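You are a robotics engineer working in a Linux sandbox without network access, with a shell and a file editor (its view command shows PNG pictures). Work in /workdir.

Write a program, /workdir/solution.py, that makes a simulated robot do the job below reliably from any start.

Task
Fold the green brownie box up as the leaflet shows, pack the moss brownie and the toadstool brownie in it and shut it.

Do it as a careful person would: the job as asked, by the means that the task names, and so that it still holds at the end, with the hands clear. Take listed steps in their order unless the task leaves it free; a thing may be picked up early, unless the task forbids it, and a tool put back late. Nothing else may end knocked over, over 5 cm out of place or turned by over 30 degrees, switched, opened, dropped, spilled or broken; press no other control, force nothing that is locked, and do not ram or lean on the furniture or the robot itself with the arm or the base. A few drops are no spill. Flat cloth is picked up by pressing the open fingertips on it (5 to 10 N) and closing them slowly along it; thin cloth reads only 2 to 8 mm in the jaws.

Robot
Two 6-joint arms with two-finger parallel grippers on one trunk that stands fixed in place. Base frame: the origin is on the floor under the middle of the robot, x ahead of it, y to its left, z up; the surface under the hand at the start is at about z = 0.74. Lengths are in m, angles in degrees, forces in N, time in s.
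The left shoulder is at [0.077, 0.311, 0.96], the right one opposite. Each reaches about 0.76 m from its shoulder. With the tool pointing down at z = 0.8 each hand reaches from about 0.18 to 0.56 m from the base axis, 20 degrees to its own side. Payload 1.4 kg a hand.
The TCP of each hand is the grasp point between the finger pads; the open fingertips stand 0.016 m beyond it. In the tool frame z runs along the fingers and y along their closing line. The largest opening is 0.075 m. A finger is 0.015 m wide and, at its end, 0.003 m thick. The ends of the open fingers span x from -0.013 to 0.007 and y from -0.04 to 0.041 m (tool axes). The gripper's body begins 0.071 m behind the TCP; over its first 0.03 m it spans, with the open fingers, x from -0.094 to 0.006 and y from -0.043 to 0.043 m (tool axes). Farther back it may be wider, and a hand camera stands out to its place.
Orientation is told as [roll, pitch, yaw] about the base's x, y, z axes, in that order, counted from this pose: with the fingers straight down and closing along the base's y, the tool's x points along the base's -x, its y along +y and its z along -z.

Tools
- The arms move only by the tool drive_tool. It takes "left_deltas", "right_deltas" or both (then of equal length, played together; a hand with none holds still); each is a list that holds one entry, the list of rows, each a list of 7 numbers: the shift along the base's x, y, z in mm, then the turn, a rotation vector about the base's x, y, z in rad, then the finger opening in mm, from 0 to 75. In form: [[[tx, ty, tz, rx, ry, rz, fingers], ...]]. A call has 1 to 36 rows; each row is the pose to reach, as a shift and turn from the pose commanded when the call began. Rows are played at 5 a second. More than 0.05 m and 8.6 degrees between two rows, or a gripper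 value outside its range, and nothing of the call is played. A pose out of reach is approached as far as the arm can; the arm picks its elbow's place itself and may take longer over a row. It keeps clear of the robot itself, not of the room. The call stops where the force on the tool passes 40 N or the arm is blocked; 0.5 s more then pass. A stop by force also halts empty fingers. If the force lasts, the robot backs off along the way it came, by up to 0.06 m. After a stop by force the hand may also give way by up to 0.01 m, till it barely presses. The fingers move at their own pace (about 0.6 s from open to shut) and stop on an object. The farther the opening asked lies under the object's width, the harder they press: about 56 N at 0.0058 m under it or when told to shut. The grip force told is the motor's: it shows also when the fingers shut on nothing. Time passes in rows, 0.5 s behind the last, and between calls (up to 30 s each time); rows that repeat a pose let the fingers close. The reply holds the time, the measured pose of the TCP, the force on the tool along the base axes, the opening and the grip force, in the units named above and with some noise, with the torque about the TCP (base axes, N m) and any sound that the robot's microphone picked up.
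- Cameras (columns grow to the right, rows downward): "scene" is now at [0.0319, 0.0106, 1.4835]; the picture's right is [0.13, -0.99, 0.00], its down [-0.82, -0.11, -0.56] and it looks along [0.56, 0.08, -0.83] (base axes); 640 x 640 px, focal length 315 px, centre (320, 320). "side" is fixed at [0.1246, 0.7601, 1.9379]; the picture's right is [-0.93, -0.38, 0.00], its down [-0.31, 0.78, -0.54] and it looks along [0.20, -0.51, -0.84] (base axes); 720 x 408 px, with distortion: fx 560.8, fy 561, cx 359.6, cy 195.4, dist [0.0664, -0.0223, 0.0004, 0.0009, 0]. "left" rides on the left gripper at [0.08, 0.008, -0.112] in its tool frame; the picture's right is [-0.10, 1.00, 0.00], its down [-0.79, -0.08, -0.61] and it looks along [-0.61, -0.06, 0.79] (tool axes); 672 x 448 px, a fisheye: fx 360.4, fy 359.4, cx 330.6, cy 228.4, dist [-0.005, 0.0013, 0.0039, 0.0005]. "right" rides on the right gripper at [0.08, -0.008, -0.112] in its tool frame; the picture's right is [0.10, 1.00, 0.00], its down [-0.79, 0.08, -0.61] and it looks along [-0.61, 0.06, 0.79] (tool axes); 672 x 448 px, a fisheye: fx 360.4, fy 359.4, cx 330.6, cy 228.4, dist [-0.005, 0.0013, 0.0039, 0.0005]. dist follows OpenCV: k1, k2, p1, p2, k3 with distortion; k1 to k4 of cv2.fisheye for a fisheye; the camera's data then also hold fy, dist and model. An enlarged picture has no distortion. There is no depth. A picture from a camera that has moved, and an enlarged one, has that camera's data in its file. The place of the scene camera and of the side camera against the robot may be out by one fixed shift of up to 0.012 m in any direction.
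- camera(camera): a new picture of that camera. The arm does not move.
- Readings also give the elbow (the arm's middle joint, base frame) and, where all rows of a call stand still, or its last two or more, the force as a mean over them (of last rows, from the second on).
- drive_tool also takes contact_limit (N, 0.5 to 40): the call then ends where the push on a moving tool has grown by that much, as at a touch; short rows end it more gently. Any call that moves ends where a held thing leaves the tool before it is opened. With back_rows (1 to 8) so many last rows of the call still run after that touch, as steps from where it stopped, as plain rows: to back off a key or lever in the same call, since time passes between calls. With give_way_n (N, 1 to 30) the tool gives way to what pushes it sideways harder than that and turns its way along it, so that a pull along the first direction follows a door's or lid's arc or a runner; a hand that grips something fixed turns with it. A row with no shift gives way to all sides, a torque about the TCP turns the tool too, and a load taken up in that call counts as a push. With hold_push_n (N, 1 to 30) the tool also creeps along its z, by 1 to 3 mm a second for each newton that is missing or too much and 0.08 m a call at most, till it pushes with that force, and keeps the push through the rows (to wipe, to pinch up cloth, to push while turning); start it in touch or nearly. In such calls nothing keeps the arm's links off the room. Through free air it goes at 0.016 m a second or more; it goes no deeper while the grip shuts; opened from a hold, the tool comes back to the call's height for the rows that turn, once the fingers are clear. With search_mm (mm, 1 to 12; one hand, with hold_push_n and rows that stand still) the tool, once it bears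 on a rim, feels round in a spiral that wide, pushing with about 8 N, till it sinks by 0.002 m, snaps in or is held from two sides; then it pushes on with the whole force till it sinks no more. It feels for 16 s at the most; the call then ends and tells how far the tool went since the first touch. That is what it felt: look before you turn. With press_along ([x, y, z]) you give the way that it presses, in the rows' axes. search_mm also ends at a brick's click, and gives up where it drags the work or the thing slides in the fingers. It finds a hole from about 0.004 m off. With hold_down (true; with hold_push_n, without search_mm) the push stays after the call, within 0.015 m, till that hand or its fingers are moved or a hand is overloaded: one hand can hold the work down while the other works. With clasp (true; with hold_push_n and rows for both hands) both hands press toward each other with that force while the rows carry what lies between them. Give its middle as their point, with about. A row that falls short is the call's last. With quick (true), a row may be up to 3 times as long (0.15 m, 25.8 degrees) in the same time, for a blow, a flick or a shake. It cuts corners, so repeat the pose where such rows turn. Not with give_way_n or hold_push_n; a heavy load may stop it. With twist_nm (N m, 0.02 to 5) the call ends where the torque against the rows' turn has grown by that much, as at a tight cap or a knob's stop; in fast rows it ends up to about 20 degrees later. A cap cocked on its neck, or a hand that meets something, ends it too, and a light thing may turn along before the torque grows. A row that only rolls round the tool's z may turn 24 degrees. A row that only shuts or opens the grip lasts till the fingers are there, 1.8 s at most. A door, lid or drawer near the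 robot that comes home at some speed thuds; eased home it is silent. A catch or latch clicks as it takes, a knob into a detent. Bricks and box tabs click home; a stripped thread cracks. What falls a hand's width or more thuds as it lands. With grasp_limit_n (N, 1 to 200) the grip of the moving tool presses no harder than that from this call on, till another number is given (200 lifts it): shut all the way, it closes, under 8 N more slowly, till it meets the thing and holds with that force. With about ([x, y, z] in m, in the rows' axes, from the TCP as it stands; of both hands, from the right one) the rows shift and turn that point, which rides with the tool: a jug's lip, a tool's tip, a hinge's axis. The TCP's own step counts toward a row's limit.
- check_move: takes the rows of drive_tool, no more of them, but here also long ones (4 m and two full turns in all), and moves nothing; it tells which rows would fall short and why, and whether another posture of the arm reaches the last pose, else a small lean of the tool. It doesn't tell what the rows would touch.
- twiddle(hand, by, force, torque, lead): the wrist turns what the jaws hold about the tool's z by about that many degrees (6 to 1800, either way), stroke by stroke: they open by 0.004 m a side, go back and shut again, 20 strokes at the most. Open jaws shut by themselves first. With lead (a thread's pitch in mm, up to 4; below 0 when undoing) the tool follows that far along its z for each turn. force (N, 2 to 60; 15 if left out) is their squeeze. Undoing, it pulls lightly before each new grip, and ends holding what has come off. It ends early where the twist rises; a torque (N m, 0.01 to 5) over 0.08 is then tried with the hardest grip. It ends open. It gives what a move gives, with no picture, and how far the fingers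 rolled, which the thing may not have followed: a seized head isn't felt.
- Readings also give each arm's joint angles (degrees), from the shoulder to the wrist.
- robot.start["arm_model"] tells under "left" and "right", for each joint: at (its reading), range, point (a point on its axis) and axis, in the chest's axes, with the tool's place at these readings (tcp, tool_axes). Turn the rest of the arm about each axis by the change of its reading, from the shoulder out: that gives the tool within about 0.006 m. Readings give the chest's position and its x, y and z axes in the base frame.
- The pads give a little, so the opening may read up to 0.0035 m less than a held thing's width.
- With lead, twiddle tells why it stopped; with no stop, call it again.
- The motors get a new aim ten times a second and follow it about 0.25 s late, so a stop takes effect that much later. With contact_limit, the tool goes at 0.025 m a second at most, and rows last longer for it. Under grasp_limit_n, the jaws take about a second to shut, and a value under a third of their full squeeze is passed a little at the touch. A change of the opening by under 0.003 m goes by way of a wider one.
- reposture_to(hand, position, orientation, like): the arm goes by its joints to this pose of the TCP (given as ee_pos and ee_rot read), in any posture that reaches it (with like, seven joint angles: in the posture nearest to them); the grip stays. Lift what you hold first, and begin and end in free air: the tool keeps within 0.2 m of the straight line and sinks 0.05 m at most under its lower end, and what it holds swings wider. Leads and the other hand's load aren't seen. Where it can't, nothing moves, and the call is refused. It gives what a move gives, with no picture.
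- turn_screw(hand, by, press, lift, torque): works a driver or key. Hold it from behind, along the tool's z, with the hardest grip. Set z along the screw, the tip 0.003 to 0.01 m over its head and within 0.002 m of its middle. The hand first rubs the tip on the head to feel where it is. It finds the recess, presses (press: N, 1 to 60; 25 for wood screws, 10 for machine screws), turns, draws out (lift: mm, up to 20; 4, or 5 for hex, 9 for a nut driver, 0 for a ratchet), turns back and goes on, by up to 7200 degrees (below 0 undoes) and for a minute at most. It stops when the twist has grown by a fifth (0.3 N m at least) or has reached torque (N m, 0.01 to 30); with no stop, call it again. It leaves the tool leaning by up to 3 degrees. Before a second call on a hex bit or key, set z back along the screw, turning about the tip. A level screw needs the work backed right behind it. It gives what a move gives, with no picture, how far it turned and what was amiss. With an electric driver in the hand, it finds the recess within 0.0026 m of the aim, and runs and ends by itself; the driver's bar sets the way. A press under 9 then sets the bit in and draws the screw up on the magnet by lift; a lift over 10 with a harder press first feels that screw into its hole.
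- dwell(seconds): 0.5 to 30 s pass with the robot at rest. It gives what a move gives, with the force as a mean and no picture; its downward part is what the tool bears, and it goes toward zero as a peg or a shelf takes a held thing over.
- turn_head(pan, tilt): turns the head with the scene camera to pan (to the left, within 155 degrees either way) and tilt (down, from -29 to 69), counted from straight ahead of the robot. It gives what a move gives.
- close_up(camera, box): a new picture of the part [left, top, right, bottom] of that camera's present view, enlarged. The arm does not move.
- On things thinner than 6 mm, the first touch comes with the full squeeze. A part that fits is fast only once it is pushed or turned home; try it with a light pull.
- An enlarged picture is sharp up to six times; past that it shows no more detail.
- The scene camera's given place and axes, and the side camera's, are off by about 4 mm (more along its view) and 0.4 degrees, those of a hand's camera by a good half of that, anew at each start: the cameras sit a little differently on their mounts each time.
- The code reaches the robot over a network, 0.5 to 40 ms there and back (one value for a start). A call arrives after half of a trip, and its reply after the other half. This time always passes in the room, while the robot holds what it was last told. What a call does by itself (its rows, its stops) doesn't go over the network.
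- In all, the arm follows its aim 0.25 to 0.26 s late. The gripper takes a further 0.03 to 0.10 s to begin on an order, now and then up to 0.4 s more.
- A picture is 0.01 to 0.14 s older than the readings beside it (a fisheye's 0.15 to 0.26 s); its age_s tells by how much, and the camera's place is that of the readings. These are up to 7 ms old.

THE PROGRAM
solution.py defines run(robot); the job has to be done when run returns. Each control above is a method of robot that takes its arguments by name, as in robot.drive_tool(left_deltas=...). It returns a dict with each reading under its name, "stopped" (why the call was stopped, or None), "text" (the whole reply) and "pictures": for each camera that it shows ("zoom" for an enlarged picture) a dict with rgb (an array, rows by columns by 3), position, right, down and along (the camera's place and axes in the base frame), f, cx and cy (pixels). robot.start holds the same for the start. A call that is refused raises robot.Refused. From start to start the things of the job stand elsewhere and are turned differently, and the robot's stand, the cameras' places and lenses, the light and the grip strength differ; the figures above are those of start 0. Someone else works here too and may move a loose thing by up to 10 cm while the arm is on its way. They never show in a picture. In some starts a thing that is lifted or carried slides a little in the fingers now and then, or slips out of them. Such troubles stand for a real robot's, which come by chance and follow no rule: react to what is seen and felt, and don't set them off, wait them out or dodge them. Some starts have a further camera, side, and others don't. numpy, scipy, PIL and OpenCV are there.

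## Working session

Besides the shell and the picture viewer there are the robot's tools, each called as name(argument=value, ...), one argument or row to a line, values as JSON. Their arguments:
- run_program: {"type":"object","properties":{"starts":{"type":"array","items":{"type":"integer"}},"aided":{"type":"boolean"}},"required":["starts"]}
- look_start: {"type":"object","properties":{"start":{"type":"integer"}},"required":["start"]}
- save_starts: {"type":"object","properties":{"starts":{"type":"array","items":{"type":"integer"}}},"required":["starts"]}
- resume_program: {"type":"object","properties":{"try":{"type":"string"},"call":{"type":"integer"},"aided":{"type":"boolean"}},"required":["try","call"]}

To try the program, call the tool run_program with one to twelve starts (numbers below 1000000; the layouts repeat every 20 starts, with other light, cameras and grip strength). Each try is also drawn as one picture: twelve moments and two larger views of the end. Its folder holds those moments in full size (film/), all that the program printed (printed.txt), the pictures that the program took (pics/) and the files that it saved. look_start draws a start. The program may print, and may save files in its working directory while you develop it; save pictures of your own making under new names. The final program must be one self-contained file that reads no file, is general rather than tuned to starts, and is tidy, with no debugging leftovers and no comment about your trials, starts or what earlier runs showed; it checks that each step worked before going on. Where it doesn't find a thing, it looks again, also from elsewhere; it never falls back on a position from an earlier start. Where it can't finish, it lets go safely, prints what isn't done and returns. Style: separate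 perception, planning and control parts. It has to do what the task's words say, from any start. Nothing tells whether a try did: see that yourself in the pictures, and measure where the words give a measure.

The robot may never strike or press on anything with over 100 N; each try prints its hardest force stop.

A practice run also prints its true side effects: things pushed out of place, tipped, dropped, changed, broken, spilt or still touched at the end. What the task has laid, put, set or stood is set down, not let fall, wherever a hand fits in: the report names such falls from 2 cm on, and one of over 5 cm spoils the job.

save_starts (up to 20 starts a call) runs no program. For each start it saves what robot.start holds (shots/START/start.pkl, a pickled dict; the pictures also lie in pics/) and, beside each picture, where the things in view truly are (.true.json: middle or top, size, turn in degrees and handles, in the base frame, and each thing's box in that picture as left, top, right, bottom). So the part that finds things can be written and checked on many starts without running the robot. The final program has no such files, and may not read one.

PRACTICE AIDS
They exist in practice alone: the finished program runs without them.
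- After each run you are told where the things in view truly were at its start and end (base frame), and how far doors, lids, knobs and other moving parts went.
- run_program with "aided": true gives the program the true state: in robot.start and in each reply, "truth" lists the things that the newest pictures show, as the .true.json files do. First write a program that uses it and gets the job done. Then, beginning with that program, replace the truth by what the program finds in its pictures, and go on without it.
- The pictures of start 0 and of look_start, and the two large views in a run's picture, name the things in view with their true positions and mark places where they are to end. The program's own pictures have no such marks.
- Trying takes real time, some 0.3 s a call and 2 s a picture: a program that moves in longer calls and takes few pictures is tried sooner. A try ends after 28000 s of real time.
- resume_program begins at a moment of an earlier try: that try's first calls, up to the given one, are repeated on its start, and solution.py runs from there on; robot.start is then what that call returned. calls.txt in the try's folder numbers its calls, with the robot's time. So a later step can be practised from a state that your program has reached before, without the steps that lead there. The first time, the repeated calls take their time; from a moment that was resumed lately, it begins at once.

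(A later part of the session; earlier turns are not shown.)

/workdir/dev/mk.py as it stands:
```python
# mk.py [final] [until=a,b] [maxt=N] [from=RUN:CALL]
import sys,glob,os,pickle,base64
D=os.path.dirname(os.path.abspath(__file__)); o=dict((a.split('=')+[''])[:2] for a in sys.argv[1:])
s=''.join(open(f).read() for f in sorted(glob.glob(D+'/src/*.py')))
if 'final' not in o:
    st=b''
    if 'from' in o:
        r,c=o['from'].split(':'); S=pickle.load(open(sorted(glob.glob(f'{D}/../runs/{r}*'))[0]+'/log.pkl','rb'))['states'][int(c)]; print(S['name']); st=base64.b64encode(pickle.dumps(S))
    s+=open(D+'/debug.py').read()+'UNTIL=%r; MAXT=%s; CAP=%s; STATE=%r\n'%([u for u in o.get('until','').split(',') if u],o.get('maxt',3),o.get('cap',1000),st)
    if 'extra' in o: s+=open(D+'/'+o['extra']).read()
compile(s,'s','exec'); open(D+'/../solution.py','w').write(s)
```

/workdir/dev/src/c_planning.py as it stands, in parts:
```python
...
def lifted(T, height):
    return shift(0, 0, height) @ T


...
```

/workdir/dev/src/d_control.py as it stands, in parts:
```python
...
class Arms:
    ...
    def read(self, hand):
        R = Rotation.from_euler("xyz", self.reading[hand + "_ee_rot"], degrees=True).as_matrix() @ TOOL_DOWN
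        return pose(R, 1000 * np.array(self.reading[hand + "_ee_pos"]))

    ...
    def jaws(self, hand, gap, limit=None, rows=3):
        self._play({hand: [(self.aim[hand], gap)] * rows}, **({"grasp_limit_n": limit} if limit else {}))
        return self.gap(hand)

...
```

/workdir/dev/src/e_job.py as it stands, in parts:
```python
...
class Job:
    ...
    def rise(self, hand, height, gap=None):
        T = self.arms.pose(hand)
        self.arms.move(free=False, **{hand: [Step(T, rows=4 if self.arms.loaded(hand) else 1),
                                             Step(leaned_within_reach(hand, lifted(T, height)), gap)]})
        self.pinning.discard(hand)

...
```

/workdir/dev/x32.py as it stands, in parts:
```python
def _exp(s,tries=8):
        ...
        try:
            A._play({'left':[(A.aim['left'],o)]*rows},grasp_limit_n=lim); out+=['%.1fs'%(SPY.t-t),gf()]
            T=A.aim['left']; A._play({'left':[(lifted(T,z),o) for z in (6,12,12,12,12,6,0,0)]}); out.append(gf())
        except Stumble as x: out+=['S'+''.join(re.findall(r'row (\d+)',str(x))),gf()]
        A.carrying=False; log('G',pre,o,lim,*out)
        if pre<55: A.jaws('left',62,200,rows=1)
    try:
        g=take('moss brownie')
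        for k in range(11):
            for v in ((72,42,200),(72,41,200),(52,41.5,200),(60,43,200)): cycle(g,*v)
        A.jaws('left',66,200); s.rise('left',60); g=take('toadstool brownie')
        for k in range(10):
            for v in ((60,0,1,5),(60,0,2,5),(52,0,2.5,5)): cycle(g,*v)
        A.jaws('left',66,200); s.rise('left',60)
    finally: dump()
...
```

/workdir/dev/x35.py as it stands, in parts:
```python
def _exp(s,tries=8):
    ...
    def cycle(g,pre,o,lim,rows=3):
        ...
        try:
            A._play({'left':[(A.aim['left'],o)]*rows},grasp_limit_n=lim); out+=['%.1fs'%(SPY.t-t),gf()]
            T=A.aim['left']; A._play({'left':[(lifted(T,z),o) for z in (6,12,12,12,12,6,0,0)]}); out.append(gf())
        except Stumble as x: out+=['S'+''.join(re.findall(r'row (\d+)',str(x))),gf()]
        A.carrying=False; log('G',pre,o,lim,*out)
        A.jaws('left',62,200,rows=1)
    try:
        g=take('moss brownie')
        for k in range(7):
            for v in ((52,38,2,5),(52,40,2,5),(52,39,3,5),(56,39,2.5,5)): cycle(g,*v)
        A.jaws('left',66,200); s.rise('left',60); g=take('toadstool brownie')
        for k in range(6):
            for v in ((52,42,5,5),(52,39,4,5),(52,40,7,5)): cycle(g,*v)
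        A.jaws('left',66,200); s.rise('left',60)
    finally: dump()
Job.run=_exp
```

run_program(
  starts=[11217,29017,26016,6707],
)

```text
start 11217: the program ran to its end; ended at 323 s after 223 calls; force stops 0; side effects: bake toadstool broken; picture: runs/071_start11217/film.png
truly, at the start (base frame, m): green brownie box middle [0.352, -0.173, 0.741], turned -165.0 degrees; moss brownie middle [0.553, 0.045, 0.758], turned -7.0 degrees; green brownie box inside top [0.352, -0.175, 0.743], turned -165.0 degrees; toadstool brownie middle [0.568, 0.164, 0.758], turned -7.0 degrees; cottage door middle [0.408, 0.422, 0.775], turned -90.0 degrees; forked fir half middle [0.458, 0.412, 0.788], turned -90.0 degrees; wafer ridge roll middle [0.298, 0.37, 0.76], turned 0.0 degrees; pointed fir half middle [0.508, 0.412, 0.792], turned -90.0 degrees; marble wafer board middle [0.298, 0.37, 0.748], turned -90.0 degrees; cottage fence middle [0.408, 0.325, 0.771], turned -90.0 degrees; fir drying rack middle [0.458, 0.36, 0.749], turned -90.0 degrees; forked fir half middle [0.458, 0.308, 0.788], turned -90.0 degrees; pointed fir half middle [0.508, 0.308, 0.792], turned -90.0 degrees; green brownie box right back ear middle [0.278, -0.294, 0.741], turned to 0.0 degrees (shut 90.0, open 0.0); green brownie box back wall middle [0.378, -0.273, 0.741], turned to -0.0 degrees (shut 90.0, open 0.0); green brownie box right side middle [0.252, -0.2, 0.741], turned to -0.0 degrees (shut 90.0, open 0.0)
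truly, at the end (base frame, m): green brownie box middle [0.352, -0.173, 0.741], turned -165.0 degrees; moss brownie middle [0.555, 0.045, 0.758], turned -7.0 degrees; green brownie box inside top [0.352, -0.175, 0.743], turned -165.0 degrees; toadstool brownie middle [0.57, 0.16, 0.758], turned -8.0 degrees; marble brownie board middle [0.558, 0.103, 0.744], turned -8.0 degrees; pointed fir half middle [0.508, 0.308, 0.792], turned -90.0 degrees; forked fir half middle [0.458, 0.308, 0.788], turned -90.0 degrees; green brownie box right lid wing middle [0.317, -0.394, 0.741], turned to 0.0 degrees (shut 90.0, open 0.0); cottage fence middle [0.408, 0.325, 0.771], turned -90.0 degrees; fir drying rack middle [0.458, 0.36, 0.749], turned -90.0 degrees; green brownie box right back ear middle [0.278, -0.294, 0.741], turned to 0.0 degrees (shut 90.0, open 0.0); green brownie box lid middle [0.404, -0.368, 0.741], turned to -0.0 degrees (shut 90.0, open 0.0); green brownie box lid flap middle [0.428, -0.458, 0.741], turned to -0.0 degrees (shut 90.0, open 0.0); pointed fir half middle [0.508, 0.412, 0.792], turned -90.0 degrees; forked fir half middle [0.458, 0.412, 0.788], turned -90.0 degrees; green brownie box left front ear middle [0.426, -0.052, 0.741], turned to -0.0 degrees (shut 90.0, open 0.0)
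truly, parts that move: green brownie box right back ear turns from 90 (shut) to 0 (open) degrees: 0 at the start, 0 to 0 on the way, 0 at the end; green brownie box back wall turns from 90 (shut) to 0 (open) degrees: -0 at the start, -0 to -0 on the way, -0 at the end; green brownie box right side turns from 90 (shut) to 0 (open) degrees: -0 at the start, -0 to -0 on the way, -0 at the end; green brownie box right lid wing turns from 90 (shut) to 0 (open) degrees: 0 at the start, 0 to 0 on the way, 0 at the end; green brownie box lid turns from 90 (shut) to 0 (open) degrees: -0 at the start, -0 to -0 on the way, -0 at the end; green brownie box lid flap turns from 90 (shut) to 0 (open) degrees: -0 at the start, -0 to -0 on the way, -0 at the end; green brownie box left front ear turns from 90 (shut) to 0 (open) degrees: -0 at the start, -0 to -0 on the way, -0 at the end; green brownie box left side turns from 90 (shut) to 0 (open) degrees: -0 at the start, -0 to -0 on the way, -0 at the end

start 29017: the program ran to its end; ended at 319 s after 227 calls; force stops 0; side effects: bake toadstool broken; picture: runs/071_start29017/film.png
truly, at the start (base frame, m): green brownie box middle [0.352, -0.173, 0.741], turned -165.0 degrees; moss brownie middle [0.553, 0.045, 0.758], turned -7.0 degrees; green brownie box inside top [0.352, -0.175, 0.743], turned -165.0 degrees; toadstool brownie middle [0.568, 0.164, 0.758], turned -7.0 degrees; wafer ridge roll middle [0.298, 0.37, 0.76], turned 0.0 degrees; cottage door middle [0.408, 0.422, 0.775], turned -90.0 degrees; marble wafer board middle [0.298, 0.37, 0.748], turned -90.0 degrees; green brownie box right back ear middle [0.278, -0.294, 0.741], turned to 0.0 degrees (shut 90.0, open 0.0); green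 brownie box back wall middle [0.378, -0.273, 0.741], turned to -0.0 degrees (shut 90.0, open 0.0); green brownie box right side middle [0.252, -0.2, 0.741], turned to -0.0 degrees (shut 90.0, open 0.0); forked fir half middle [0.458, 0.412, 0.788], turned -90.0 degrees; cottage fence middle [0.408, 0.325, 0.771], turned -90.0 degrees; green brownie box right lid wing middle [0.317, -0.394, 0.741], turned to 0.0 degrees (shut 90.0, open 0.0); green brownie box lid middle [0.404, -0.368, 0.741], turned to -0.0 degrees (shut 90.0, open 0.0); green brownie box left back ear middle [0.477, -0.241, 0.741], turned to 0.0 degrees (shut 90.0, open 0.0); forked fir half middle [0.458, 0.308, 0.788], turned -90.0 degrees
truly, at the end (base frame, m): green brownie box middle [0.352, -0.173, 0.741], turned -165.0 degrees; moss brownie middle [0.557, 0.04, 0.758], turned -6.0 degrees; green brownie box inside top [0.352, -0.175, 0.743], turned -165.0 degrees; toadstool brownie middle [0.566, 0.156, 0.758], turned -8.0 degrees; marble brownie board middle [0.558, 0.104, 0.744], turned -8.0 degrees; pointed fir half middle [0.508, 0.308, 0.792], turned -90.0 degrees; forked fir half middle [0.458, 0.308, 0.788], turned -90.0 degrees; green brownie box right lid wing middle [0.317, -0.394, 0.741], turned to 0.0 degrees (shut 90.0, open 0.0); cottage fence middle [0.408, 0.325, 0.771], turned -90.0 degrees; fir drying rack middle [0.458, 0.36, 0.749], turned -90.0 degrees; green brownie box right back ear middle [0.278, -0.294, 0.741], turned to 0.0 degrees (shut 90.0, open 0.0); green brownie box lid middle [0.404, -0.368, 0.741], turned to -0.0 degrees (shut 90.0, open 0.0); green brownie box lid flap middle [0.428, -0.458, 0.741], turned to -0.0 degrees (shut 90.0, open 0.0); pointed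 fir half middle [0.508, 0.412, 0.792], turned -90.0 degrees; forked fir half middle [0.458, 0.412, 0.788], turned -90.0 degrees; green brownie box back wall middle [0.378, -0.273, 0.741], turned to -0.0 degrees (shut 90.0, open 0.0)
truly, parts that move: green brownie box right back ear turns from 90 (shut) to 0 (open) degrees: 0 at the start, 0 to 0 on the way, 0 at the end; green brownie box back wall turns from 90 (shut) to 0 (open) degrees: -0 at the start, -0 to -0 on the way, -0 at the end; green brownie box right side turns from 90 (shut) to 0 (open) degrees: -0 at the start, -0 to -0 on the way, -0 at the end; green brownie box right lid wing turns from 90 (shut) to 0 (open) degrees: 0 at the start, 0 to 0 on the way, 0 at the end; green brownie box lid turns from 90 (shut) to 0 (open) degrees: -0 at the start, -0 to -0 on the way, -0 at the end; green brownie box left back ear turns from 90 (shut) to 0 (open) degrees: 0 at the start, 0 to 0 on the way, 0 at the end; green brownie box lid flap turns from 90 (shut) to 0 (open) degrees: -0 at the start, -0 to -0 on the way, -0 at the end; green brownie box left front ear turns from 90 (shut) to 0 (open) degrees: -0 at the start, -0 to -0 on the way, -0 at the end

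start 26016: the program ran to its end; ended at 325 s after 225 calls; force stops 0; side effects: bake toadstool broken; picture: runs/071_start26016/film.png
truly, at the start (base frame, m): green brownie box middle [0.352, -0.098, 0.741], turned -171.0 degrees; moss brownie middle [0.576, 0.132, 0.758], turned 95.0 degrees; green brownie box inside top [0.353, -0.099, 0.743], turned -171.0 degrees; toadstool brownie middle [0.457, 0.122, 0.758], turned 95.0 degrees; cottage fence middle [0.408, 0.325, 0.771], turned -90.0 degrees; forked fir half middle [0.458, 0.308, 0.788], turned -90.0 degrees; green brownie box inner wall middle [0.325, 0.073, 0.741], turned to -0.0 degrees (shut 90.0, open 0.0); green brownie box right side middle [0.251, -0.114, 0.741], turned to -0.0 degrees (shut 90.0, open 0.0); green brownie box wall top middle [0.33, 0.039, 0.741], turned to -0.0 degrees (shut 90.0, open 0.0); pointed fir half middle [0.508, 0.308, 0.792], turned -90.0 degrees; green brownie box back wall middle [0.369, -0.199, 0.741], turned to -0.0 degrees (shut 90.0, open 0.0); wafer ridge roll middle [0.298, 0.37, 0.76], turned 0.0 degrees; green brownie box right back ear middle [0.266, -0.21, 0.741], turned to 0.0 degrees (shut 90.0, open 0.0); green brownie box front wall middle [0.336, 0.004, 0.741], turned to -0.0 degrees (shut 90.0, open 0.0); green brownie box right front ear middle [0.235, -0.017, 0.741], turned to -0.0 degrees (shut 90.0, open 0.0); marble brownie board middle [0.517, 0.127, 0.744], turned 95.0 degrees
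truly, at the end (base frame, m): green brownie box middle [0.352, -0.098, 0.741], turned -171.0 degrees; moss brownie middle [0.584, 0.14, 0.758], turned 98.0 degrees; green brownie box inside top [0.353, -0.099, 0.743], turned -171.0 degrees; toadstool brownie middle [0.457, 0.123, 0.758], turned 94.0 degrees; marble brownie board middle [0.517, 0.126, 0.744], turned 95.0 degrees; green brownie box left front ear middle [0.439, 0.015, 0.741], turned to -0.0 degrees (shut 90.0, open 0.0); green brownie box inner wall middle [0.325, 0.073, 0.741], turned to -0.0 degrees (shut 90.0, open 0.0); green brownie box wall top middle [0.33, 0.039, 0.741], turned to -0.0 degrees (shut 90.0, open 0.0); green brownie box front wall middle [0.336, 0.004, 0.741], turned to -0.0 degrees (shut 90.0, open 0.0); forked fir half middle [0.458, 0.308, 0.788], turned -90.0 degrees; pointed fir half middle [0.508, 0.308, 0.792], turned -90.0 degrees; green brownie box left side middle [0.454, -0.081, 0.741], turned to -0.0 degrees (shut 90.0, open 0.0); cottage fence middle [0.408, 0.325, 0.771], turned -90.0 degrees; green brownie box right lid wing middle [0.296, -0.314, 0.741], turned to 0.0 degrees (shut 90.0, open 0.0); green brownie box lid flap middle [0.399, -0.388, 0.741], turned to -0.0 degrees (shut 90.0, open 0.0); fir drying rack middle [0.458, 0.36, 0.749], turned -90.0 degrees
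truly, parts that move: green brownie box inner wall turns from 90 (shut) to 0 (open) degrees: -0 at the start, -0 to -0 on the way, -0 at the end; green brownie box right side turns from 90 (shut) to 0 (open) degrees: -0 at the start, -0 to -0 on the way, -0 at the end; green brownie box wall top turns from 90 (shut) to 0 (open) degrees: -0 at the start, -0 to -0 on the way, -0 at the end; green brownie box back wall turns from 90 (shut) to 0 (open) degrees: -0 at the start, -0 to -0 on the way, -0 at the end; green brownie box right back ear turns from 90 (shut) to 0 (open) degrees: 0 at the start, 0 to 0 on the way, 0 at the end; green brownie box front wall turns from 90 (shut) to 0 (open) degrees: -0 at the start, -0 to -0 on the way, -0 at the end; green brownie box right front ear turns from 90 (shut) to 0 (open) degrees: -0 at the start, -0 to -0 on the way, -0 at the end; green brownie box right lid wing turns from 90 (shut) to 0 (open) degrees: 0 at the start, 0 to 0 on the way, 0 at the end

start 6707: the program ran to its end; ended at 309 s after 223 calls; force stops 0; side effects: bake toadstool broken; picture: runs/071_start6707/film.png
truly, at the start (base frame, m): green brownie box middle [0.272, -0.033, 0.741], turned 167.0 degrees; moss brownie middle [0.417, 0.313, 0.758], turned 108.0 degrees; green brownie box inside top [0.272, -0.034, 0.743], turned 167.0 degrees; toadstool brownie middle [0.303, 0.275, 0.758], turned 108.0 degrees; green brownie box lid flap middle [0.208, -0.32, 0.741], turned to -0.0 degrees (shut 90.0, open 0.0); green brownie box left lid wing middle [0.316, -0.252, 0.741], turned to 0.0 degrees (shut 90.0, open 0.0); green brownie box lid middle [0.229, -0.229, 0.741], turned to -0.0 degrees (shut 90.0, open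 0.0); marble brownie board middle [0.36, 0.294, 0.744], turned 108.0 degrees; forked fir half middle [0.408, 0.458, 0.788], turned -90.0 degrees; green brownie box left back ear middle [0.352, -0.15, 0.741], turned to 0.0 degrees (shut 90.0, open 0.0); green brownie box inner wall middle [0.31, 0.136, 0.741], turned to -0.0 degrees (shut 90.0, open 0.0); green brownie box right lid wing middle [0.14, -0.213, 0.741], turned to 0.0 degrees (shut 90.0, open 0.0); cottage fence middle [0.358, 0.475, 0.771], turned -90.0 degrees; green brownie box back wall middle [0.25, -0.133, 0.741], turned to -0.0 degrees (shut 90.0, open 0.0); pointed fir half middle [0.458, 0.458, 0.792], turned -90.0 degrees; green brownie box wall top middle [0.302, 0.102, 0.741], turned to -0.0 degrees (shut 90.0, open 0.0)
truly, at the end (base frame, m): green brownie box middle [0.272, -0.033, 0.741], turned 167.0 degrees; moss brownie middle [0.41, 0.308, 0.758], turned 107.0 degrees; green brownie box inside top [0.272, -0.034, 0.743], turned 167.0 degrees; toadstool brownie middle [0.296, 0.274, 0.758], turned 107.0 degrees; marble brownie board middle [0.36, 0.294, 0.744], turned 108.0 degrees; green brownie box inner wall middle [0.31, 0.136, 0.741], turned to -0.0 degrees (shut 90.0, open 0.0); green brownie box wall top middle [0.302, 0.102, 0.741], turned to -0.0 degrees (shut 90.0, open 0.0); forked fir half middle [0.408, 0.458, 0.788], turned -90.0 degrees; cottage fence middle [0.358, 0.475, 0.771], turned -90.0 degrees; green brownie box front wall middle [0.295, 0.068, 0.741], turned to -0.0 degrees (shut 90.0, open 0.0); green brownie box right front ear middle [0.193, 0.085, 0.741], turned to -0.0 degrees (shut 90.0, open 0.0); green brownie box lid flap middle [0.208, -0.32, 0.741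], turned to -0.0 degrees (shut 90.0, open 0.0); pointed fir half middle [0.458, 0.458, 0.792], turned -90.0 degrees; wafer ridge roll middle [0.248, 0.52, 0.76], turned 0.0 degrees; green brownie box left front ear middle [0.394, 0.04, 0.741], turned to -0.0 degrees (shut 90.0, open 0.0); marble wafer board middle [0.248, 0.52, 0.748], turned -90.0 degrees
truly, parts that move: green brownie box lid flap turns from 90 (shut) to 0 (open) degrees: -0 at the start, -0 to -0 on the way, -0 at the end; green brownie box left lid wing turns from 90 (shut) to 0 (open) degrees: 0 at the start, 0 to 0 on the way, 0 at the end; green brownie box lid turns from 90 (shut) to 0 (open) degrees: -0 at the start, -0 to -0 on the way, -0 at the end; green brownie box left back ear turns from 90 (shut) to 0 (open) degrees: 0 at the start, 0 to 0 on the way, 0 at the end; green brownie box inner wall turns from 90 (shut) to 0 (open) degrees: -0 at the start, -0 to -0 on the way, -0 at the end; green brownie box right lid wing turns from 90 (shut) to 0 (open) degrees: 0 at the start, 0 to 0 on the way, 0 at the end; green brownie box back wall turns from 90 (shut) to 0 (open) degrees: -0 at the start, -0 to -0 on the way, -0 at the end; green brownie box wall top turns from 90 (shut) to 0 (open) degrees: -0 at the start, -0 to -0 on the way, -0 at the end
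```

```bash
cd /workdir; for r in runs/071_start*; do echo $r; grep " G " $r/log.txt | cut -d' ' -f4- | sort -s -k1,3 | awk '{k=$1" "$2" "$3; $1=$2=$3=""; a[k]=a[k]" |"$0} END{for(k in a) print k": "a[k]}' | sed 's/  */ /g' | sort; done
```

```text
runs/071_start11217
52 38 2: | 2.1s 47.4/0.9 42.5/3.6 | 1.8s 45.6/1.9 45.6/2.0 | 1.9s 45.0/2.5 45.0/2.0 | 2.3s 45.3/1.7 45.3/1.9 | 1.8s 48.0/1.5 47.7/0.6 | 1.7s 45.3/1.2 45.3/1.7 | 2.3s 44.3/3.0 44.3/2.7
52 39 3: | 1.9s 41.5/5.3 41.5/5.4 | 1.7s 45.3/1.8 45.3/2.3 | 1.9s 43.1/3.1 43.1/3.5 | 1.7s 45.0/2.0 45.0/2.3 | 1.7s 45.3/1.4 45.3/2.2 | 1.8s 46.2/2.2 41.5/5.7 | 2.5s 41.8/4.7 41.8/4.7
52 39 4: | 1.9s 41.5/5.4 41.5/5.4 | 1.9s 41.8/5.4 41.8/5.1 | 2.0s 42.5/4.2 42.5/4.5 | 2.1s 40.3/5.3 40.3/5.1 | S5 38.7/1.0 | 2.2s 39.4/0.6 39.4/0.3
52 40 2: | 1.8s 45.9/2.3 45.9/1.6 | 1.7s 45.9/1.5 45.9/1.9 | 2.0s 45.3/1.4 45.3/1.9 | 1.7s 46.8/1.9 46.5/1.3 | 1.9s 45.9/1.5 45.9/1.8 | 1.7s 45.9/2.4 45.9/1.8 | 1.9s 47.1/1.5 40.3/7.4
52 40 7: | 2.0s 41.2/5.3 41.2/5.4 | 2.0s 40.9/6.0 40.9/5.6 | S5 42.8/0.0 | S5 40.3/0.7 | 2.7s 40.0/0.0 40.3/0.1 | 2.2s 39.4/0.7 39.4/0.9
52 42 5: | S5 45.3/0.1 | 1.9s 43.4/2.9 43.4/3.5 | 1.7s 43.4/3.7 43.4/3.2 | S5 45.0/2.1 | 1.9s 42.2/0.3 42.2/0.0 | 1.9s 42.2/0.0 42.2/0.0
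56 39 2.5: | 1.9s 44.0/2.5 44.0/2.8 | 2.7s 43.4/2.9 43.4/3.0 | 2.1s 44.0/3.9 44.0/2.7 | 2.5s 46.5/1.4 42.5/4.2 | 2.0s 44.0/2.8 44.0/3.1 | 1.7s 44.3/2.9 44.0/2.6 | 2.6s 41.8/4.8 41.8/4.5
runs/071_start26016
52 38 2: | 2.0s 44.1/2.0 44.1/2.4 | 2.1s 44.5/2.0 44.5/2.3 | 1.7s 44.5/2.8 44.5/2.7 | 1.9s 42.1/4.3 42.1/4.4 | 1.7s 44.5/2.9 44.5/3.1 | 1.8s 44.5/2.6 44.5/2.3 | 1.7s 44.9/2.8 44.9/2.8
52 39 3: | 2.2s 41.3/5.4 41.3/5.1 | 1.7s 44.9/2.4 44.9/2.8 | 2.2s 44.9/2.3 44.9/2.4 | 1.9s 43.7/3.1 43.7/3.0 | 2.3s 42.1/4.5 41.7/4.6 | 1.9s 45.6/2.3 45.6/3.1 | 2.4s 41.0/6.8 41.0/6.6
52 39 4: | 1.9s 41.7/5.5 41.7/4.6 | 2.0s 41.7/5.0 41.7/4.8 | 1.7s 42.5/3.6 42.5/3.5 | S4 39.4/0.0 | S4 39.4/0.0 | S4 39.4/0.6
52 40 2: | 1.8s 44.5/2.1 44.5/2.2 | 1.9s 44.1/2.8 44.1/3.2 | 1.7s 46.0/1.7 46.0/2.0 | 1.7s 44.9/2.9 44.9/2.3 | 1.8s 44.1/2.8 44.1/2.6 | 1.8s 44.9/2.3 44.9/3.1 | 1.7s 44.5/3.0 44.5/3.1
52 40 7: | 1.9s 40.2/7.0 40.2/7.3 | 2.2s 41.3/5.3 41.3/5.2 | S5 40.2/0.0 | S5 43.3/0.0 | S3 39.8/1.3 | 2.4s 39.4/1.0 39.4/1.0
52 42 5: | 1.9s 43.3/4.0 43.3/3.5 | S5 45.2/0.2 | 2.0s 42.5/3.8 42.5/3.9 | 2.4s 42.1/0.2 42.1/0.2 | 2.8s 43.3/0.6 46.4/0.0 | 3.0s 41.7/0.2 41.7/0.0
56 39 2.5: | 1.9s 44.9/2.8 44.9/1.9 | 2.4s 42.1/4.5 42.1/4.9 | 1.9s 42.9/3.7 42.9/4.3 | 2.0s 46.4/1.5 42.9/4.7 | 2.1s 44.1/2.9 44.1/3.2 | 2.5s 44.5/2.7 44.5/3.1 | 1.9s 46.4/1.8 46.4/2.0
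runs/071_start29017
52 38 2: | 1.5s 44.6/2.8 44.6/2.9 | 1.7s 45.8/2.4 45.8/2.5 | 1.7s 45.3/2.9 45.3/3.2 | 1.7s 45.5/2.2 45.5/2.4 | 2.2s 44.4/3.4 44.4/3.5 | 1.7s 45.3/3.1 45.3/2.5 | 1.7s 45.8/2.6 45.8/1.9
52 39 3: | 1.7s 45.5/2.7 45.5/2.1 | 1.7s 46.2/2.0 46.2/2.1 | 1.7s 46.5/2.3 46.2/1.9 | 2.0s 45.3/2.6 45.3/2.3 | 1.7s 46.0/2.5 42.8/5.5 | 1.7s 46.2/2.3 46.2/2.2 | 1.7s 46.5/2.4 42.3/4.8
52 39 4: | 2.4s 41.6/6.1 41.6/5.4 | 1.7s 42.6/4.7 42.6/4.1 | 2.1s 40.7/4.5 40.7/4.1 | 2.1s 39.8/4.6 39.8/4.6 | 2.1s 38.9/1.8 38.6/3.0 | S4 42.3/0.0
52 40 2: | 1.7s 45.3/2.2 45.1/2.5 | 1.7s 47.8/1.4 42.8/4.6 | 1.7s 44.9/3.5 44.9/2.5 | 1.7s 46.0/2.1 46.0/1.8 | 2.3s 44.6/3.8 44.6/3.5 | 1.8s 46.7/2.3 46.7/2.8 | 1.7s 46.0/2.3 46.0/2.4
52 40 7: | 1.5s 41.6/5.0 41.9/5.4 | 1.7s 42.8/12.8 S3 39.6/6.7 | S5 38.0/7.4 | S4 42.6/0.8 | 2.3s 39.6/2.4 39.6/1.2 | 2.6s 39.8/0.0 39.8/0.6
52 42 5: | 1.8s 42.3/4.9 42.3/4.7 | 2.0s 42.3/5.0 42.3/4.4 | 2.1s 42.3/3.2 42.3/2.6 | S5 42.3/0.3 | 2.2s 43.0/2.6 S3 42.1/0.7 | 2.4s 43.7/6.1 41.6/0.9
56 39 2.5: | 1.9s 45.3/2.4 45.3/2.2 | 1.7s 46.7/2.1 46.7/1.7 | 2.2s 47.6/2.0 44.2/3.6 | 2.1s 44.4/2.9 44.4/3.6 | 1.9s 46.0/2.2 46.0/1.6 | 2.3s 46.5/1.9 46.5/2.2 | 2.1s 47.8/1.7 42.8/4.3
runs/071_start6707
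52 38 2: | 1.7s 44.5/2.9 44.5/3.0 | 1.7s 44.2/2.5 44.2/2.7 | 1.7s 44.8/2.2 44.8/2.6 | 2.4s 42.2/4.9 42.2/4.4 | 1.9s 42.6/4.6 42.2/3.8 | 1.9s 44.2/2.8 44.2/3.1 | 1.7s 44.8/2.8 44.8/2.5
52 39 3: | 1.9s 42.6/4.6 42.6/3.8 | 1.7s 44.2/2.5 44.2/2.3 | 1.9s 43.8/2.8 43.8/3.1 | 1.8s 45.4/1.8 45.4/1.8 | 1.7s 45.4/2.2 41.3/5.7 | 1.9s 45.4/1.9 45.4/1.9 | 2.1s 45.4/2.5 45.4/2.0
52 39 4: | 2.0s 41.9/5.5 41.9/5.5 | 2.0s 41.6/4.9 41.6/5.1 | 1.9s 41.6/5.4 41.6/5.0 | 2.0s 42.2/3.9 42.2/3.7 | 1.9s 39.7/5.5 39.7/5.2 | 1.9s 40.0/4.6 40.0/4.9
52 40 2: | 1.7s 44.2/2.4 44.2/2.1 | 1.8s 44.5/2.6 44.5/2.7 | 1.8s 44.5/2.8 44.5/2.8 | 1.7s 44.8/2.3 44.8/1.8 | 1.7s 44.8/2.6 44.8/2.1 | 1.7s 44.8/1.9 44.8/1.9 | 1.5s 44.2/2.7 44.2/2.5
52 40 7: | 1.9s 41.6/4.9 41.6/5.3 | 2.1s 41.6/5.4 41.6/4.9 | S5 42.6/12.6 | S5 42.9/0.1 | 2.1s 40.6/4.0 40.6/4.3 | S5 39.7/0.1
52 42 5: | 1.9s 43.5/3.6 43.5/3.8 | 1.9s 43.2/3.4 43.2/3.8 | S5 41.9/4.4 | S5 41.9/3.9 | S4 39.7/6.1 | S4 39.7/5.2
56 39 2.5: | 2.4s 41.9/4.9 41.9/4.5 | 2.0s 43.2/2.9 43.2/2.7 | 1.9s 45.1/1.8 45.1/2.2 | 2.6s 42.2/4.4 42.2/4.4 | 2.1s 43.2/3.9 43.2/3.6 | 1.9s 44.2/2.4 44.2/2.4 | 1.9s 43.2/4.0 43.2/3.5
```

```bash
cd /workdir && python3 - <<'E'
s=open('dev/x35.py').read()
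s=s.replace("for k in range(7):\n            for v in ((52,38,2,5),(52,40,2,5),(52,39,3,5),(56,39,2.5,5)): cycle(g,*v)","for k in range(11):\n            for v in ((52,41,2.5,5),(52,41,3,5)): cycle(g,*v)")
s=s.replace("for k in range(6):\n            for v in ((52,42,5,5),(52,39,4,5),(52,40,7,5)): cycle(g,*v)\n        A.jaws('left',66,200); s.rise('left',60)","for k in range(6):\n            for v in ((52,42.5,2,5),(52,42,2.5,5),(52,41,3.5,5)): cycle(g,*v)\n        A.jaws('left',66,200); s.rise('left',60); g=lifted(g,60)\n        for k in range(2): cycle(g,53,41,2.5,5)")
open('dev/x36.py','w').write(s); print(s[s.index("    try:\n        g=take"):])
E
python3 dev/mk.py extra=x36.py
```

```text
    try:
        g=take('moss brownie')
        for k in range(11):
            for v in ((52,41,2.5,5),(52,41,3,5)): cycle(g,*v)
        A.jaws('left',66,200); s.rise('left',60); g=take('toadstool brownie')
        for k in range(6):
            for v in ((52,42.5,2,5),(52,42,2.5,5),(52,41,3.5,5)): cycle(g,*v)
        A.jaws('left',66,200); s.rise('left',60); g=lifted(g,60)
        for k in range(2): cycle(g,53,41,2.5,5)
    finally: dump()
Job.run=_exp
```

run_program(
  starts=[11217,29017,26016,2301,4504],
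)

```text
start 11217: the program ran to its end; ended at 303 s after 205 calls; force stops 0; side effects: none; picture: runs/072_start11217/film.png
truly, at the start (base frame, m): green brownie box middle [0.352, -0.173, 0.741], turned -165.0 degrees; moss brownie middle [0.553, 0.045, 0.758], turned -7.0 degrees; green brownie box inside top [0.352, -0.175, 0.743], turned -165.0 degrees; toadstool brownie middle [0.568, 0.164, 0.758], turned -7.0 degrees; cottage door middle [0.408, 0.422, 0.775], turned -90.0 degrees; forked fir half middle [0.458, 0.412, 0.788], turned -90.0 degrees; wafer ridge roll middle [0.298, 0.37, 0.76], turned 0.0 degrees; pointed fir half middle [0.508, 0.412, 0.792], turned -90.0 degrees; marble wafer board middle [0.298, 0.37, 0.748], turned -90.0 degrees; cottage fence middle [0.408, 0.325, 0.771], turned -90.0 degrees; fir drying rack middle [0.458, 0.36, 0.749], turned -90.0 degrees; forked fir half middle [0.458, 0.308, 0.788], turned -90.0 degrees; pointed fir half middle [0.508, 0.308, 0.792], turned -90.0 degrees; green brownie box right back ear middle [0.278, -0.294, 0.741], turned to 0.0 degrees (shut 90.0, open 0.0); green brownie box back wall middle [0.378, -0.273, 0.741], turned to -0.0 degrees (shut 90.0, open 0.0); green brownie box right side middle [0.252, -0.2, 0.741], turned to -0.0 degrees (shut 90.0, open 0.0)
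truly, at the end (base frame, m): green brownie box middle [0.352, -0.173, 0.741], turned -165.0 degrees; moss brownie middle [0.552, 0.044, 0.758], turned -7.0 degrees; green brownie box inside top [0.352, -0.175, 0.743], turned -165.0 degrees; toadstool brownie middle [0.566, 0.156, 0.758], turned -7.0 degrees; marble brownie board middle [0.558, 0.104, 0.744], turned -7.0 degrees; pointed fir half middle [0.508, 0.308, 0.792], turned -90.0 degrees; forked fir half middle [0.458, 0.308, 0.788], turned -90.0 degrees; green brownie box right lid wing middle [0.317, -0.394, 0.741], turned to 0.0 degrees (shut 90.0, open 0.0); cottage fence middle [0.408, 0.325, 0.771], turned -90.0 degrees; fir drying rack middle [0.458, 0.36, 0.749], turned -90.0 degrees; green brownie box right back ear middle [0.278, -0.294, 0.741], turned to 0.0 degrees (shut 90.0, open 0.0); green brownie box lid middle [0.404, -0.368, 0.741], turned to -0.0 degrees (shut 90.0, open 0.0); green brownie box lid flap middle [0.428, -0.458, 0.741], turned to -0.0 degrees (shut 90.0, open 0.0); pointed fir half middle [0.508, 0.412, 0.792], turned -90.0 degrees; forked fir half middle [0.458, 0.412, 0.788], turned -90.0 degrees; green brownie box left front ear middle [0.426, -0.052, 0.741], turned to -0.0 degrees (shut 90.0, open 0.0)
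truly, parts that move: green brownie box right back ear turns from 90 (shut) to 0 (open) degrees: 0 at the start, 0 to 0 on the way, 0 at the end; green brownie box back wall turns from 90 (shut) to 0 (open) degrees: -0 at the start, -0 to -0 on the way, -0 at the end; green brownie box right side turns from 90 (shut) to 0 (open) degrees: -0 at the start, -0 to -0 on the way, -0 at the end; green brownie box right lid wing turns from 90 (shut) to 0 (open) degrees: 0 at the start, 0 to 0 on the way, 0 at the end; green brownie box lid turns from 90 (shut) to 0 (open) degrees: -0 at the start, -0 to -0 on the way, -0 at the end; green brownie box lid flap turns from 90 (shut) to 0 (open) degrees: -0 at the start, -0 to -0 on the way, -0 at the end; green brownie box left front ear turns from 90 (shut) to 0 (open) degrees: -0 at the start, -0 to -0 on the way, -0 at the end; green brownie box left side turns from 90 (shut) to 0 (open) degrees: -0 at the start, -0 to -0 on the way, -0 at the end

start 29017: the program ran to its end; ended at 291 s after 213 calls; force stops 0; side effects: bake moss broken; picture: runs/072_start29017/film.png
truly, at the start (base frame, m): green brownie box middle [0.352, -0.173, 0.741], turned -165.0 degrees; moss brownie middle [0.553, 0.045, 0.758], turned -7.0 degrees; green brownie box inside top [0.352, -0.175, 0.743], turned -165.0 degrees; toadstool brownie middle [0.568, 0.164, 0.758], turned -7.0 degrees; wafer ridge roll middle [0.298, 0.37, 0.76], turned 0.0 degrees; cottage door middle [0.408, 0.422, 0.775], turned -90.0 degrees; marble wafer board middle [0.298, 0.37, 0.748], turned -90.0 degrees; green brownie box right back ear middle [0.278, -0.294, 0.741], turned to 0.0 degrees (shut 90.0, open 0.0); green brownie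 box back wall middle [0.378, -0.273, 0.741], turned to -0.0 degrees (shut 90.0, open 0.0); green brownie box right side middle [0.252, -0.2, 0.741], turned to -0.0 degrees (shut 90.0, open 0.0); forked fir half middle [0.458, 0.412, 0.788], turned -90.0 degrees; cottage fence middle [0.408, 0.325, 0.771], turned -90.0 degrees; green brownie box right lid wing middle [0.317, -0.394, 0.741], turned to 0.0 degrees (shut 90.0, open 0.0); green brownie box lid middle [0.404, -0.368, 0.741], turned to -0.0 degrees (shut 90.0, open 0.0); green brownie box left back ear middle [0.477, -0.241, 0.741], turned to 0.0 degrees (shut 90.0, open 0.0); forked fir half middle [0.458, 0.308, 0.788], turned -90.0 degrees
truly, at the end (base frame, m): green brownie box middle [0.352, -0.173, 0.741], turned -165.0 degrees; moss brownie middle [0.553, 0.037, 0.758], turned -7.0 degrees; green brownie box inside top [0.352, -0.175, 0.743], turned -165.0 degrees; toadstool brownie middle [0.572, 0.155, 0.758], turned -7.0 degrees; marble brownie board middle [0.559, 0.104, 0.744], turned -7.0 degrees; pointed fir half middle [0.508, 0.308, 0.792], turned -90.0 degrees; forked fir half middle [0.458, 0.308, 0.788], turned -90.0 degrees; green brownie box right lid wing middle [0.317, -0.394, 0.741], turned to 0.0 degrees (shut 90.0, open 0.0); cottage fence middle [0.408, 0.325, 0.771], turned -90.0 degrees; green brownie box right back ear middle [0.278, -0.294, 0.741], turned to 0.0 degrees (shut 90.0, open 0.0); fir drying rack middle [0.458, 0.36, 0.749], turned -90.0 degrees; green brownie box lid middle [0.404, -0.368, 0.741], turned to -0.0 degrees (shut 90.0, open 0.0); green brownie box lid flap middle [0.428, -0.458, 0.741], turned to -0.0 degrees (shut 90.0, open 0.0); pointed fir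 half middle [0.508, 0.412, 0.792], turned -90.0 degrees; forked fir half middle [0.458, 0.412, 0.788], turned -90.0 degrees; green brownie box back wall middle [0.378, -0.273, 0.741], turned to -0.0 degrees (shut 90.0, open 0.0)
truly, parts that move: green brownie box right back ear turns from 90 (shut) to 0 (open) degrees: 0 at the start, 0 to 0 on the way, 0 at the end; green brownie box back wall turns from 90 (shut) to 0 (open) degrees: -0 at the start, -0 to -0 on the way, -0 at the end; green brownie box right side turns from 90 (shut) to 0 (open) degrees: -0 at the start, -0 to -0 on the way, -0 at the end; green brownie box right lid wing turns from 90 (shut) to 0 (open) degrees: 0 at the start, 0 to 0 on the way, 0 at the end; green brownie box lid turns from 90 (shut) to 0 (open) degrees: -0 at the start, -0 to -0 on the way, -0 at the end; green brownie box left back ear turns from 90 (shut) to 0 (open) degrees: 0 at the start, 0 to 0 on the way, 0 at the end; green brownie box lid flap turns from 90 (shut) to 0 (open) degrees: -0 at the start, -0 to -0 on the way, -0 at the end; green brownie box left front ear turns from 90 (shut) to 0 (open) degrees: -0 at the start, -0 to -0 on the way, -0 at the end

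start 26016: the program ran to its end; ended at 292 s after 204 calls; force stops 0; side effects: none; picture: runs/072_start26016/film.png
truly, at the start (base frame, m): green brownie box middle [0.352, -0.098, 0.741], turned -171.0 degrees; moss brownie middle [0.576, 0.132, 0.758], turned 95.0 degrees; green brownie box inside top [0.353, -0.099, 0.743], turned -171.0 degrees; toadstool brownie middle [0.457, 0.122, 0.758], turned 95.0 degrees; cottage fence middle [0.408, 0.325, 0.771], turned -90.0 degrees; forked fir half middle [0.458, 0.308, 0.788], turned -90.0 degrees; green brownie box inner wall middle [0.325, 0.073, 0.741], turned to -0.0 degrees (shut 90.0, open 0.0); green brownie box right side middle [0.251, -0.114, 0.741], turned to -0.0 degrees (shut 90.0, open 0.0); green brownie box wall top middle [0.33, 0.039, 0.741], turned to -0.0 degrees (shut 90.0, open 0.0); pointed fir half middle [0.508, 0.308, 0.792], turned -90.0 degrees; green brownie box back wall middle [0.369, -0.199, 0.741], turned to -0.0 degrees (shut 90.0, open 0.0); wafer ridge roll middle [0.298, 0.37, 0.76], turned 0.0 degrees; green brownie box right back ear middle [0.266, -0.21, 0.741], turned to 0.0 degrees (shut 90.0, open 0.0); green brownie box front wall middle [0.336, 0.004, 0.741], turned to -0.0 degrees (shut 90.0, open 0.0); green brownie box right front ear middle [0.235, -0.017, 0.741], turned to -0.0 degrees (shut 90.0, open 0.0); marble brownie board middle [0.517, 0.127, 0.744], turned 95.0 degrees
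truly, at the end (base frame, m): green brownie box middle [0.352, -0.098, 0.741], turned -171.0 degrees; moss brownie middle [0.581, 0.138, 0.758], turned 97.0 degrees; green brownie box inside top [0.353, -0.099, 0.743], turned -171.0 degrees; toadstool brownie middle [0.462, 0.12, 0.758], turned 97.0 degrees; marble brownie board middle [0.517, 0.126, 0.744], turned 95.0 degrees; green brownie box left front ear middle [0.439, 0.015, 0.741], turned to -0.0 degrees (shut 90.0, open 0.0); green brownie box inner wall middle [0.325, 0.073, 0.741], turned to -0.0 degrees (shut 90.0, open 0.0); green brownie box wall top middle [0.33, 0.039, 0.741], turned to -0.0 degrees (shut 90.0, open 0.0); green brownie box front wall middle [0.336, 0.004, 0.741], turned to -0.0 degrees (shut 90.0, open 0.0); forked fir half middle [0.458, 0.308, 0.788], turned -90.0 degrees; pointed fir half middle [0.508, 0.308, 0.792], turned -90.0 degrees; green brownie box left side middle [0.454, -0.081, 0.741], turned to -0.0 degrees (shut 90.0, open 0.0); cottage fence middle [0.408, 0.325, 0.771], turned -90.0 degrees; green brownie box right lid wing middle [0.296, -0.314, 0.741], turned to 0.0 degrees (shut 90.0, open 0.0); green brownie box lid flap middle [0.399, -0.388, 0.741], turned to -0.0 degrees (shut 90.0, open 0.0); fir drying rack middle [0.458, 0.36, 0.749], turned -90.0 degrees
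truly, parts that move: green brownie box inner wall turns from 90 (shut) to 0 (open) degrees: -0 at the start, -0 to -0 on the way, -0 at the end; green brownie box right side turns from 90 (shut) to 0 (open) degrees: -0 at the start, -0 to -0 on the way, -0 at the end; green brownie box wall top turns from 90 (shut) to 0 (open) degrees: -0 at the start, -0 to -0 on the way, -0 at the end; green brownie box back wall turns from 90 (shut) to 0 (open) degrees: -0 at the start, -0 to -0 on the way, -0 at the end; green brownie box right back ear turns from 90 (shut) to 0 (open) degrees: 0 at the start, 0 to 0 on the way, 0 at the end; green brownie box front wall turns from 90 (shut) to 0 (open) degrees: -0 at the start, -0 to -0 on the way, -0 at the end; green brownie box right front ear turns from 90 (shut) to 0 (open) degrees: -0 at the start, -0 to -0 on the way, -0 at the end; green brownie box right lid wing turns from 90 (shut) to 0 (open) degrees: 0 at the start, 0 to 0 on the way, 0 at the end

start 2301: the program ran to its end; ended at 285 s after 203 calls; force stops 0; side effects: none; picture: runs/072_start2301/film.png
truly, at the start (base frame, m): green brownie box middle [0.27, -0.127, 0.741], turned -177.0 degrees; moss brownie middle [0.402, 0.192, 0.758], turned -113.0 degrees; green brownie box inside top [0.27, -0.129, 0.743], turned -177.0 degrees; toadstool brownie middle [0.513, 0.146, 0.758], turned -113.0 degrees; cottage door middle [0.358, 0.472, 0.775], turned -90.0 degrees; forked fir half middle [0.408, 0.462, 0.788], turned -90.0 degrees; pointed fir half middle [0.458, 0.462, 0.792], turned -90.0 degrees; green brownie box left side middle [0.373, -0.122, 0.741], turned to -0.0 degrees (shut 90.0, open 0.0); wafer ridge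 roll middle [0.248, 0.42, 0.76], turned 0.0 degrees; cottage fence middle [0.358, 0.375, 0.771], turned -90.0 degrees; green brownie box back wall middle [0.276, -0.23, 0.741], turned to -0.0 degrees (shut 90.0, open 0.0); green brownie box left back ear middle [0.378, -0.219, 0.741], turned to 0.0 degrees (shut 90.0, open 0.0); fir drying rack middle [0.408, 0.41, 0.749], turned -90.0 degrees; green brownie box front wall middle [0.265, -0.024, 0.741], turned to -0.0 degrees (shut 90.0, open 0.0); green brownie box left front ear middle [0.368, -0.024, 0.741], turned to -0.0 degrees (shut 90.0, open 0.0); forked fir half middle [0.408, 0.358, 0.788], turned -90.0 degrees
truly, at the end (base frame, m): green brownie box middle [0.27, -0.127, 0.741], turned -177.0 degrees; moss brownie middle [0.413, 0.195, 0.758], turned -112.0 degrees; green brownie box inside top [0.27, -0.129, 0.743], turned -177.0 degrees; toadstool brownie middle [0.512, 0.144, 0.758], turned -112.0 degrees; marble brownie board middle [0.458, 0.167, 0.744], turned -112.0 degrees; green brownie box lid flap middle [0.286, -0.421, 0.741], turned to -0.0 degrees (shut 90.0, open 0.0); pointed fir half middle [0.458, 0.358, 0.792], turned -90.0 degrees; green brownie box lid middle [0.281, -0.328, 0.741], turned to -0.0 degrees (shut 90.0, open 0.0); green brownie box left front ear middle [0.368, -0.024, 0.741], turned to -0.0 degrees (shut 90.0, open 0.0); forked fir half middle [0.408, 0.358, 0.788], turned -90.0 degrees; green brownie box right lid wing middle [0.191, -0.336, 0.741], turned to 0.0 degrees (shut 90.0, open 0.0); green brownie box left lid wing middle [0.371, -0.327, 0.741], turned to 0.0 degrees (shut 90.0, open 0.0); green brownie box inner wall middle [0.261, 0.045, 0.741], turned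 to -0.0 degrees (shut 90.0, open 0.0); cottage fence middle [0.358, 0.375, 0.771], turned -90.0 degrees; green brownie box wall top middle [0.263, 0.011, 0.741], turned to -0.0 degrees (shut 90.0, open 0.0); fir drying rack middle [0.408, 0.41, 0.749], turned -90.0 degrees
truly, parts that move: green brownie box left side turns from 90 (shut) to 0 (open) degrees: -0 at the start, -0 to -0 on the way, -0 at the end; green brownie box back wall turns from 90 (shut) to 0 (open) degrees: -0 at the start, -0 to -0 on the way, -0 at the end; green brownie box left back ear turns from 90 (shut) to 0 (open) degrees: 0 at the start, 0 to 0 on the way, 0 at the end; green brownie box front wall turns from 90 (shut) to 0 (open) degrees: -0 at the start, -0 to -0 on the way, -0 at the end; green brownie box left front ear turns from 90 (shut) to 0 (open) degrees: -0 at the start, -0 to -0 on the way, -0 at the end; green brownie box lid flap turns from 90 (shut) to 0 (open) degrees: -0 at the start, -0 to -0 on the way, -0 at the end; green brownie box lid turns from 90 (shut) to 0 (open) degrees: -0 at the start, -0 to -0 on the way, -0 at the end; green brownie box right lid wing turns from 90 (shut) to 0 (open) degrees: 0 at the start, 0 to 0 on the way, 0 at the end

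start 4504: the program ran to its end; ended at 294 s after 208 calls; force stops 0; side effects: none; picture: runs/072_start4504/film.png
truly, at the start (base frame, m): green brownie box middle [0.365, -0.176, 0.741], turned 171.0 degrees; moss brownie middle [0.345, 0.155, 0.758], turned -109.0 degrees; green brownie box inside top [0.364, -0.178, 0.743], turned 171.0 degrees; toadstool brownie middle [0.459, 0.117, 0.758], turned -109.0 degrees; green brownie box back wall middle [0.348, -0.278, 0.741], turned to -0.0 degrees (shut 90.0, open 0.0); green brownie box right side middle [0.263, -0.16, 0.741], turned to -0.0 degrees (shut 90.0, open 0.0); wafer ridge roll middle [0.248, 0.42, 0.76], turned 0.0 degrees; cottage door middle [0.358, 0.472, 0.775], turned -90.0 degrees; cottage fence middle [0.358, 0.375, 0.771], turned -90.0 degrees; green brownie box left side middle [0.467, -0.193, 0.741], turned to -0.0 degrees (shut 90.0, open 0.0); green brownie box right back ear middle [0.247, -0.256, 0.741], turned to 0.0 degrees (shut 90.0, open 0.0); green brownie box front wall middle [0.381, -0.074, 0.741], turned to -0.0 degrees (shut 90.0, open 0.0); forked fir half middle [0.408, 0.462, 0.788], turned -90.0 degrees; marble wafer board middle [0.248, 0.42, 0.748], turned -90.0 degrees; green brownie box right front ear middle [0.279, -0.063, 0.741], turned to -0.0 degrees (shut 90.0, open 0.0); green brownie box left back ear middle [0.451, -0.289, 0.741], turned to 0.0 degrees (shut 90.0, open 0.0)
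truly, at the end (base frame, m): green brownie box middle [0.365, -0.176, 0.741], turned 171.0 degrees; moss brownie middle [0.34, 0.147, 0.758], turned -111.0 degrees; green brownie box inside top [0.364, -0.178, 0.743], turned 171.0 degrees; toadstool brownie middle [0.456, 0.113, 0.758], turned -111.0 degrees; marble brownie board middle [0.403, 0.138, 0.744], turned -109.0 degrees; green brownie box inner wall middle [0.392, -0.006, 0.741], turned to -0.0 degrees (shut 90.0, open 0.0); green brownie box wall top middle [0.387, -0.04, 0.741], turned to -0.0 degrees (shut 90.0, open 0.0); green brownie box lid flap middle [0.318, -0.467, 0.741], turned to -0.0 degrees (shut 90.0, open 0.0); green brownie box right lid wing middle [0.243, -0.364, 0.741], turned to 0.0 degrees (shut 90.0, open 0.0); green brownie box lid middle [0.333, -0.375, 0.741], turned to -0.0 degrees (shut 90.0, open 0.0); green brownie box front wall middle [0.381, -0.074, 0.741], turned to -0.0 degrees (shut 90.0, open 0.0); green brownie box left front ear middle [0.482, -0.096, 0.741], turned to -0.0 degrees (shut 90.0, open 0.0); green brownie box left lid wing middle [0.421, -0.393, 0.741], turned to 0.0 degrees (shut 90.0, open 0.0); pointed fir half middle [0.458, 0.358, 0.792], turned -90.0 degrees; forked fir half middle [0.408, 0.358, 0.788], turned -90.0 degrees; green brownie box right front ear middle [0.279, -0.063, 0.741], turned to -0.0 degrees (shut 90.0, open 0.0)
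truly, parts that move: green brownie box back wall turns from 90 (shut) to 0 (open) degrees: -0 at the start, -0 to -0 on the way, -0 at the end; green brownie box right side turns from 90 (shut) to 0 (open) degrees: -0 at the start, -0 to -0 on the way, -0 at the end; green brownie box left side turns from 90 (shut) to 0 (open) degrees: -0 at the start, -0 to -0 on the way, -0 at the end; green brownie box right back ear turns from 90 (shut) to 0 (open) degrees: 0 at the start, 0 to 0 on the way, 0 at the end; green brownie box front wall turns from 90 (shut) to 0 (open) degrees: -0 at the start, -0 to -0 on the way, -0 at the end; green brownie box right front ear turns from 90 (shut) to 0 (open) degrees: -0 at the start, -0 to -0 on the way, -0 at the end; green brownie box left back ear turns from 90 (shut) to 0 (open) degrees: 0 at the start, 0 to 0 on the way, 0 at the end; green brownie box lid flap turns from 90 (shut) to 0 (open) degrees: -0 at the start, -0 to -0 on the way, -0 at the end
```

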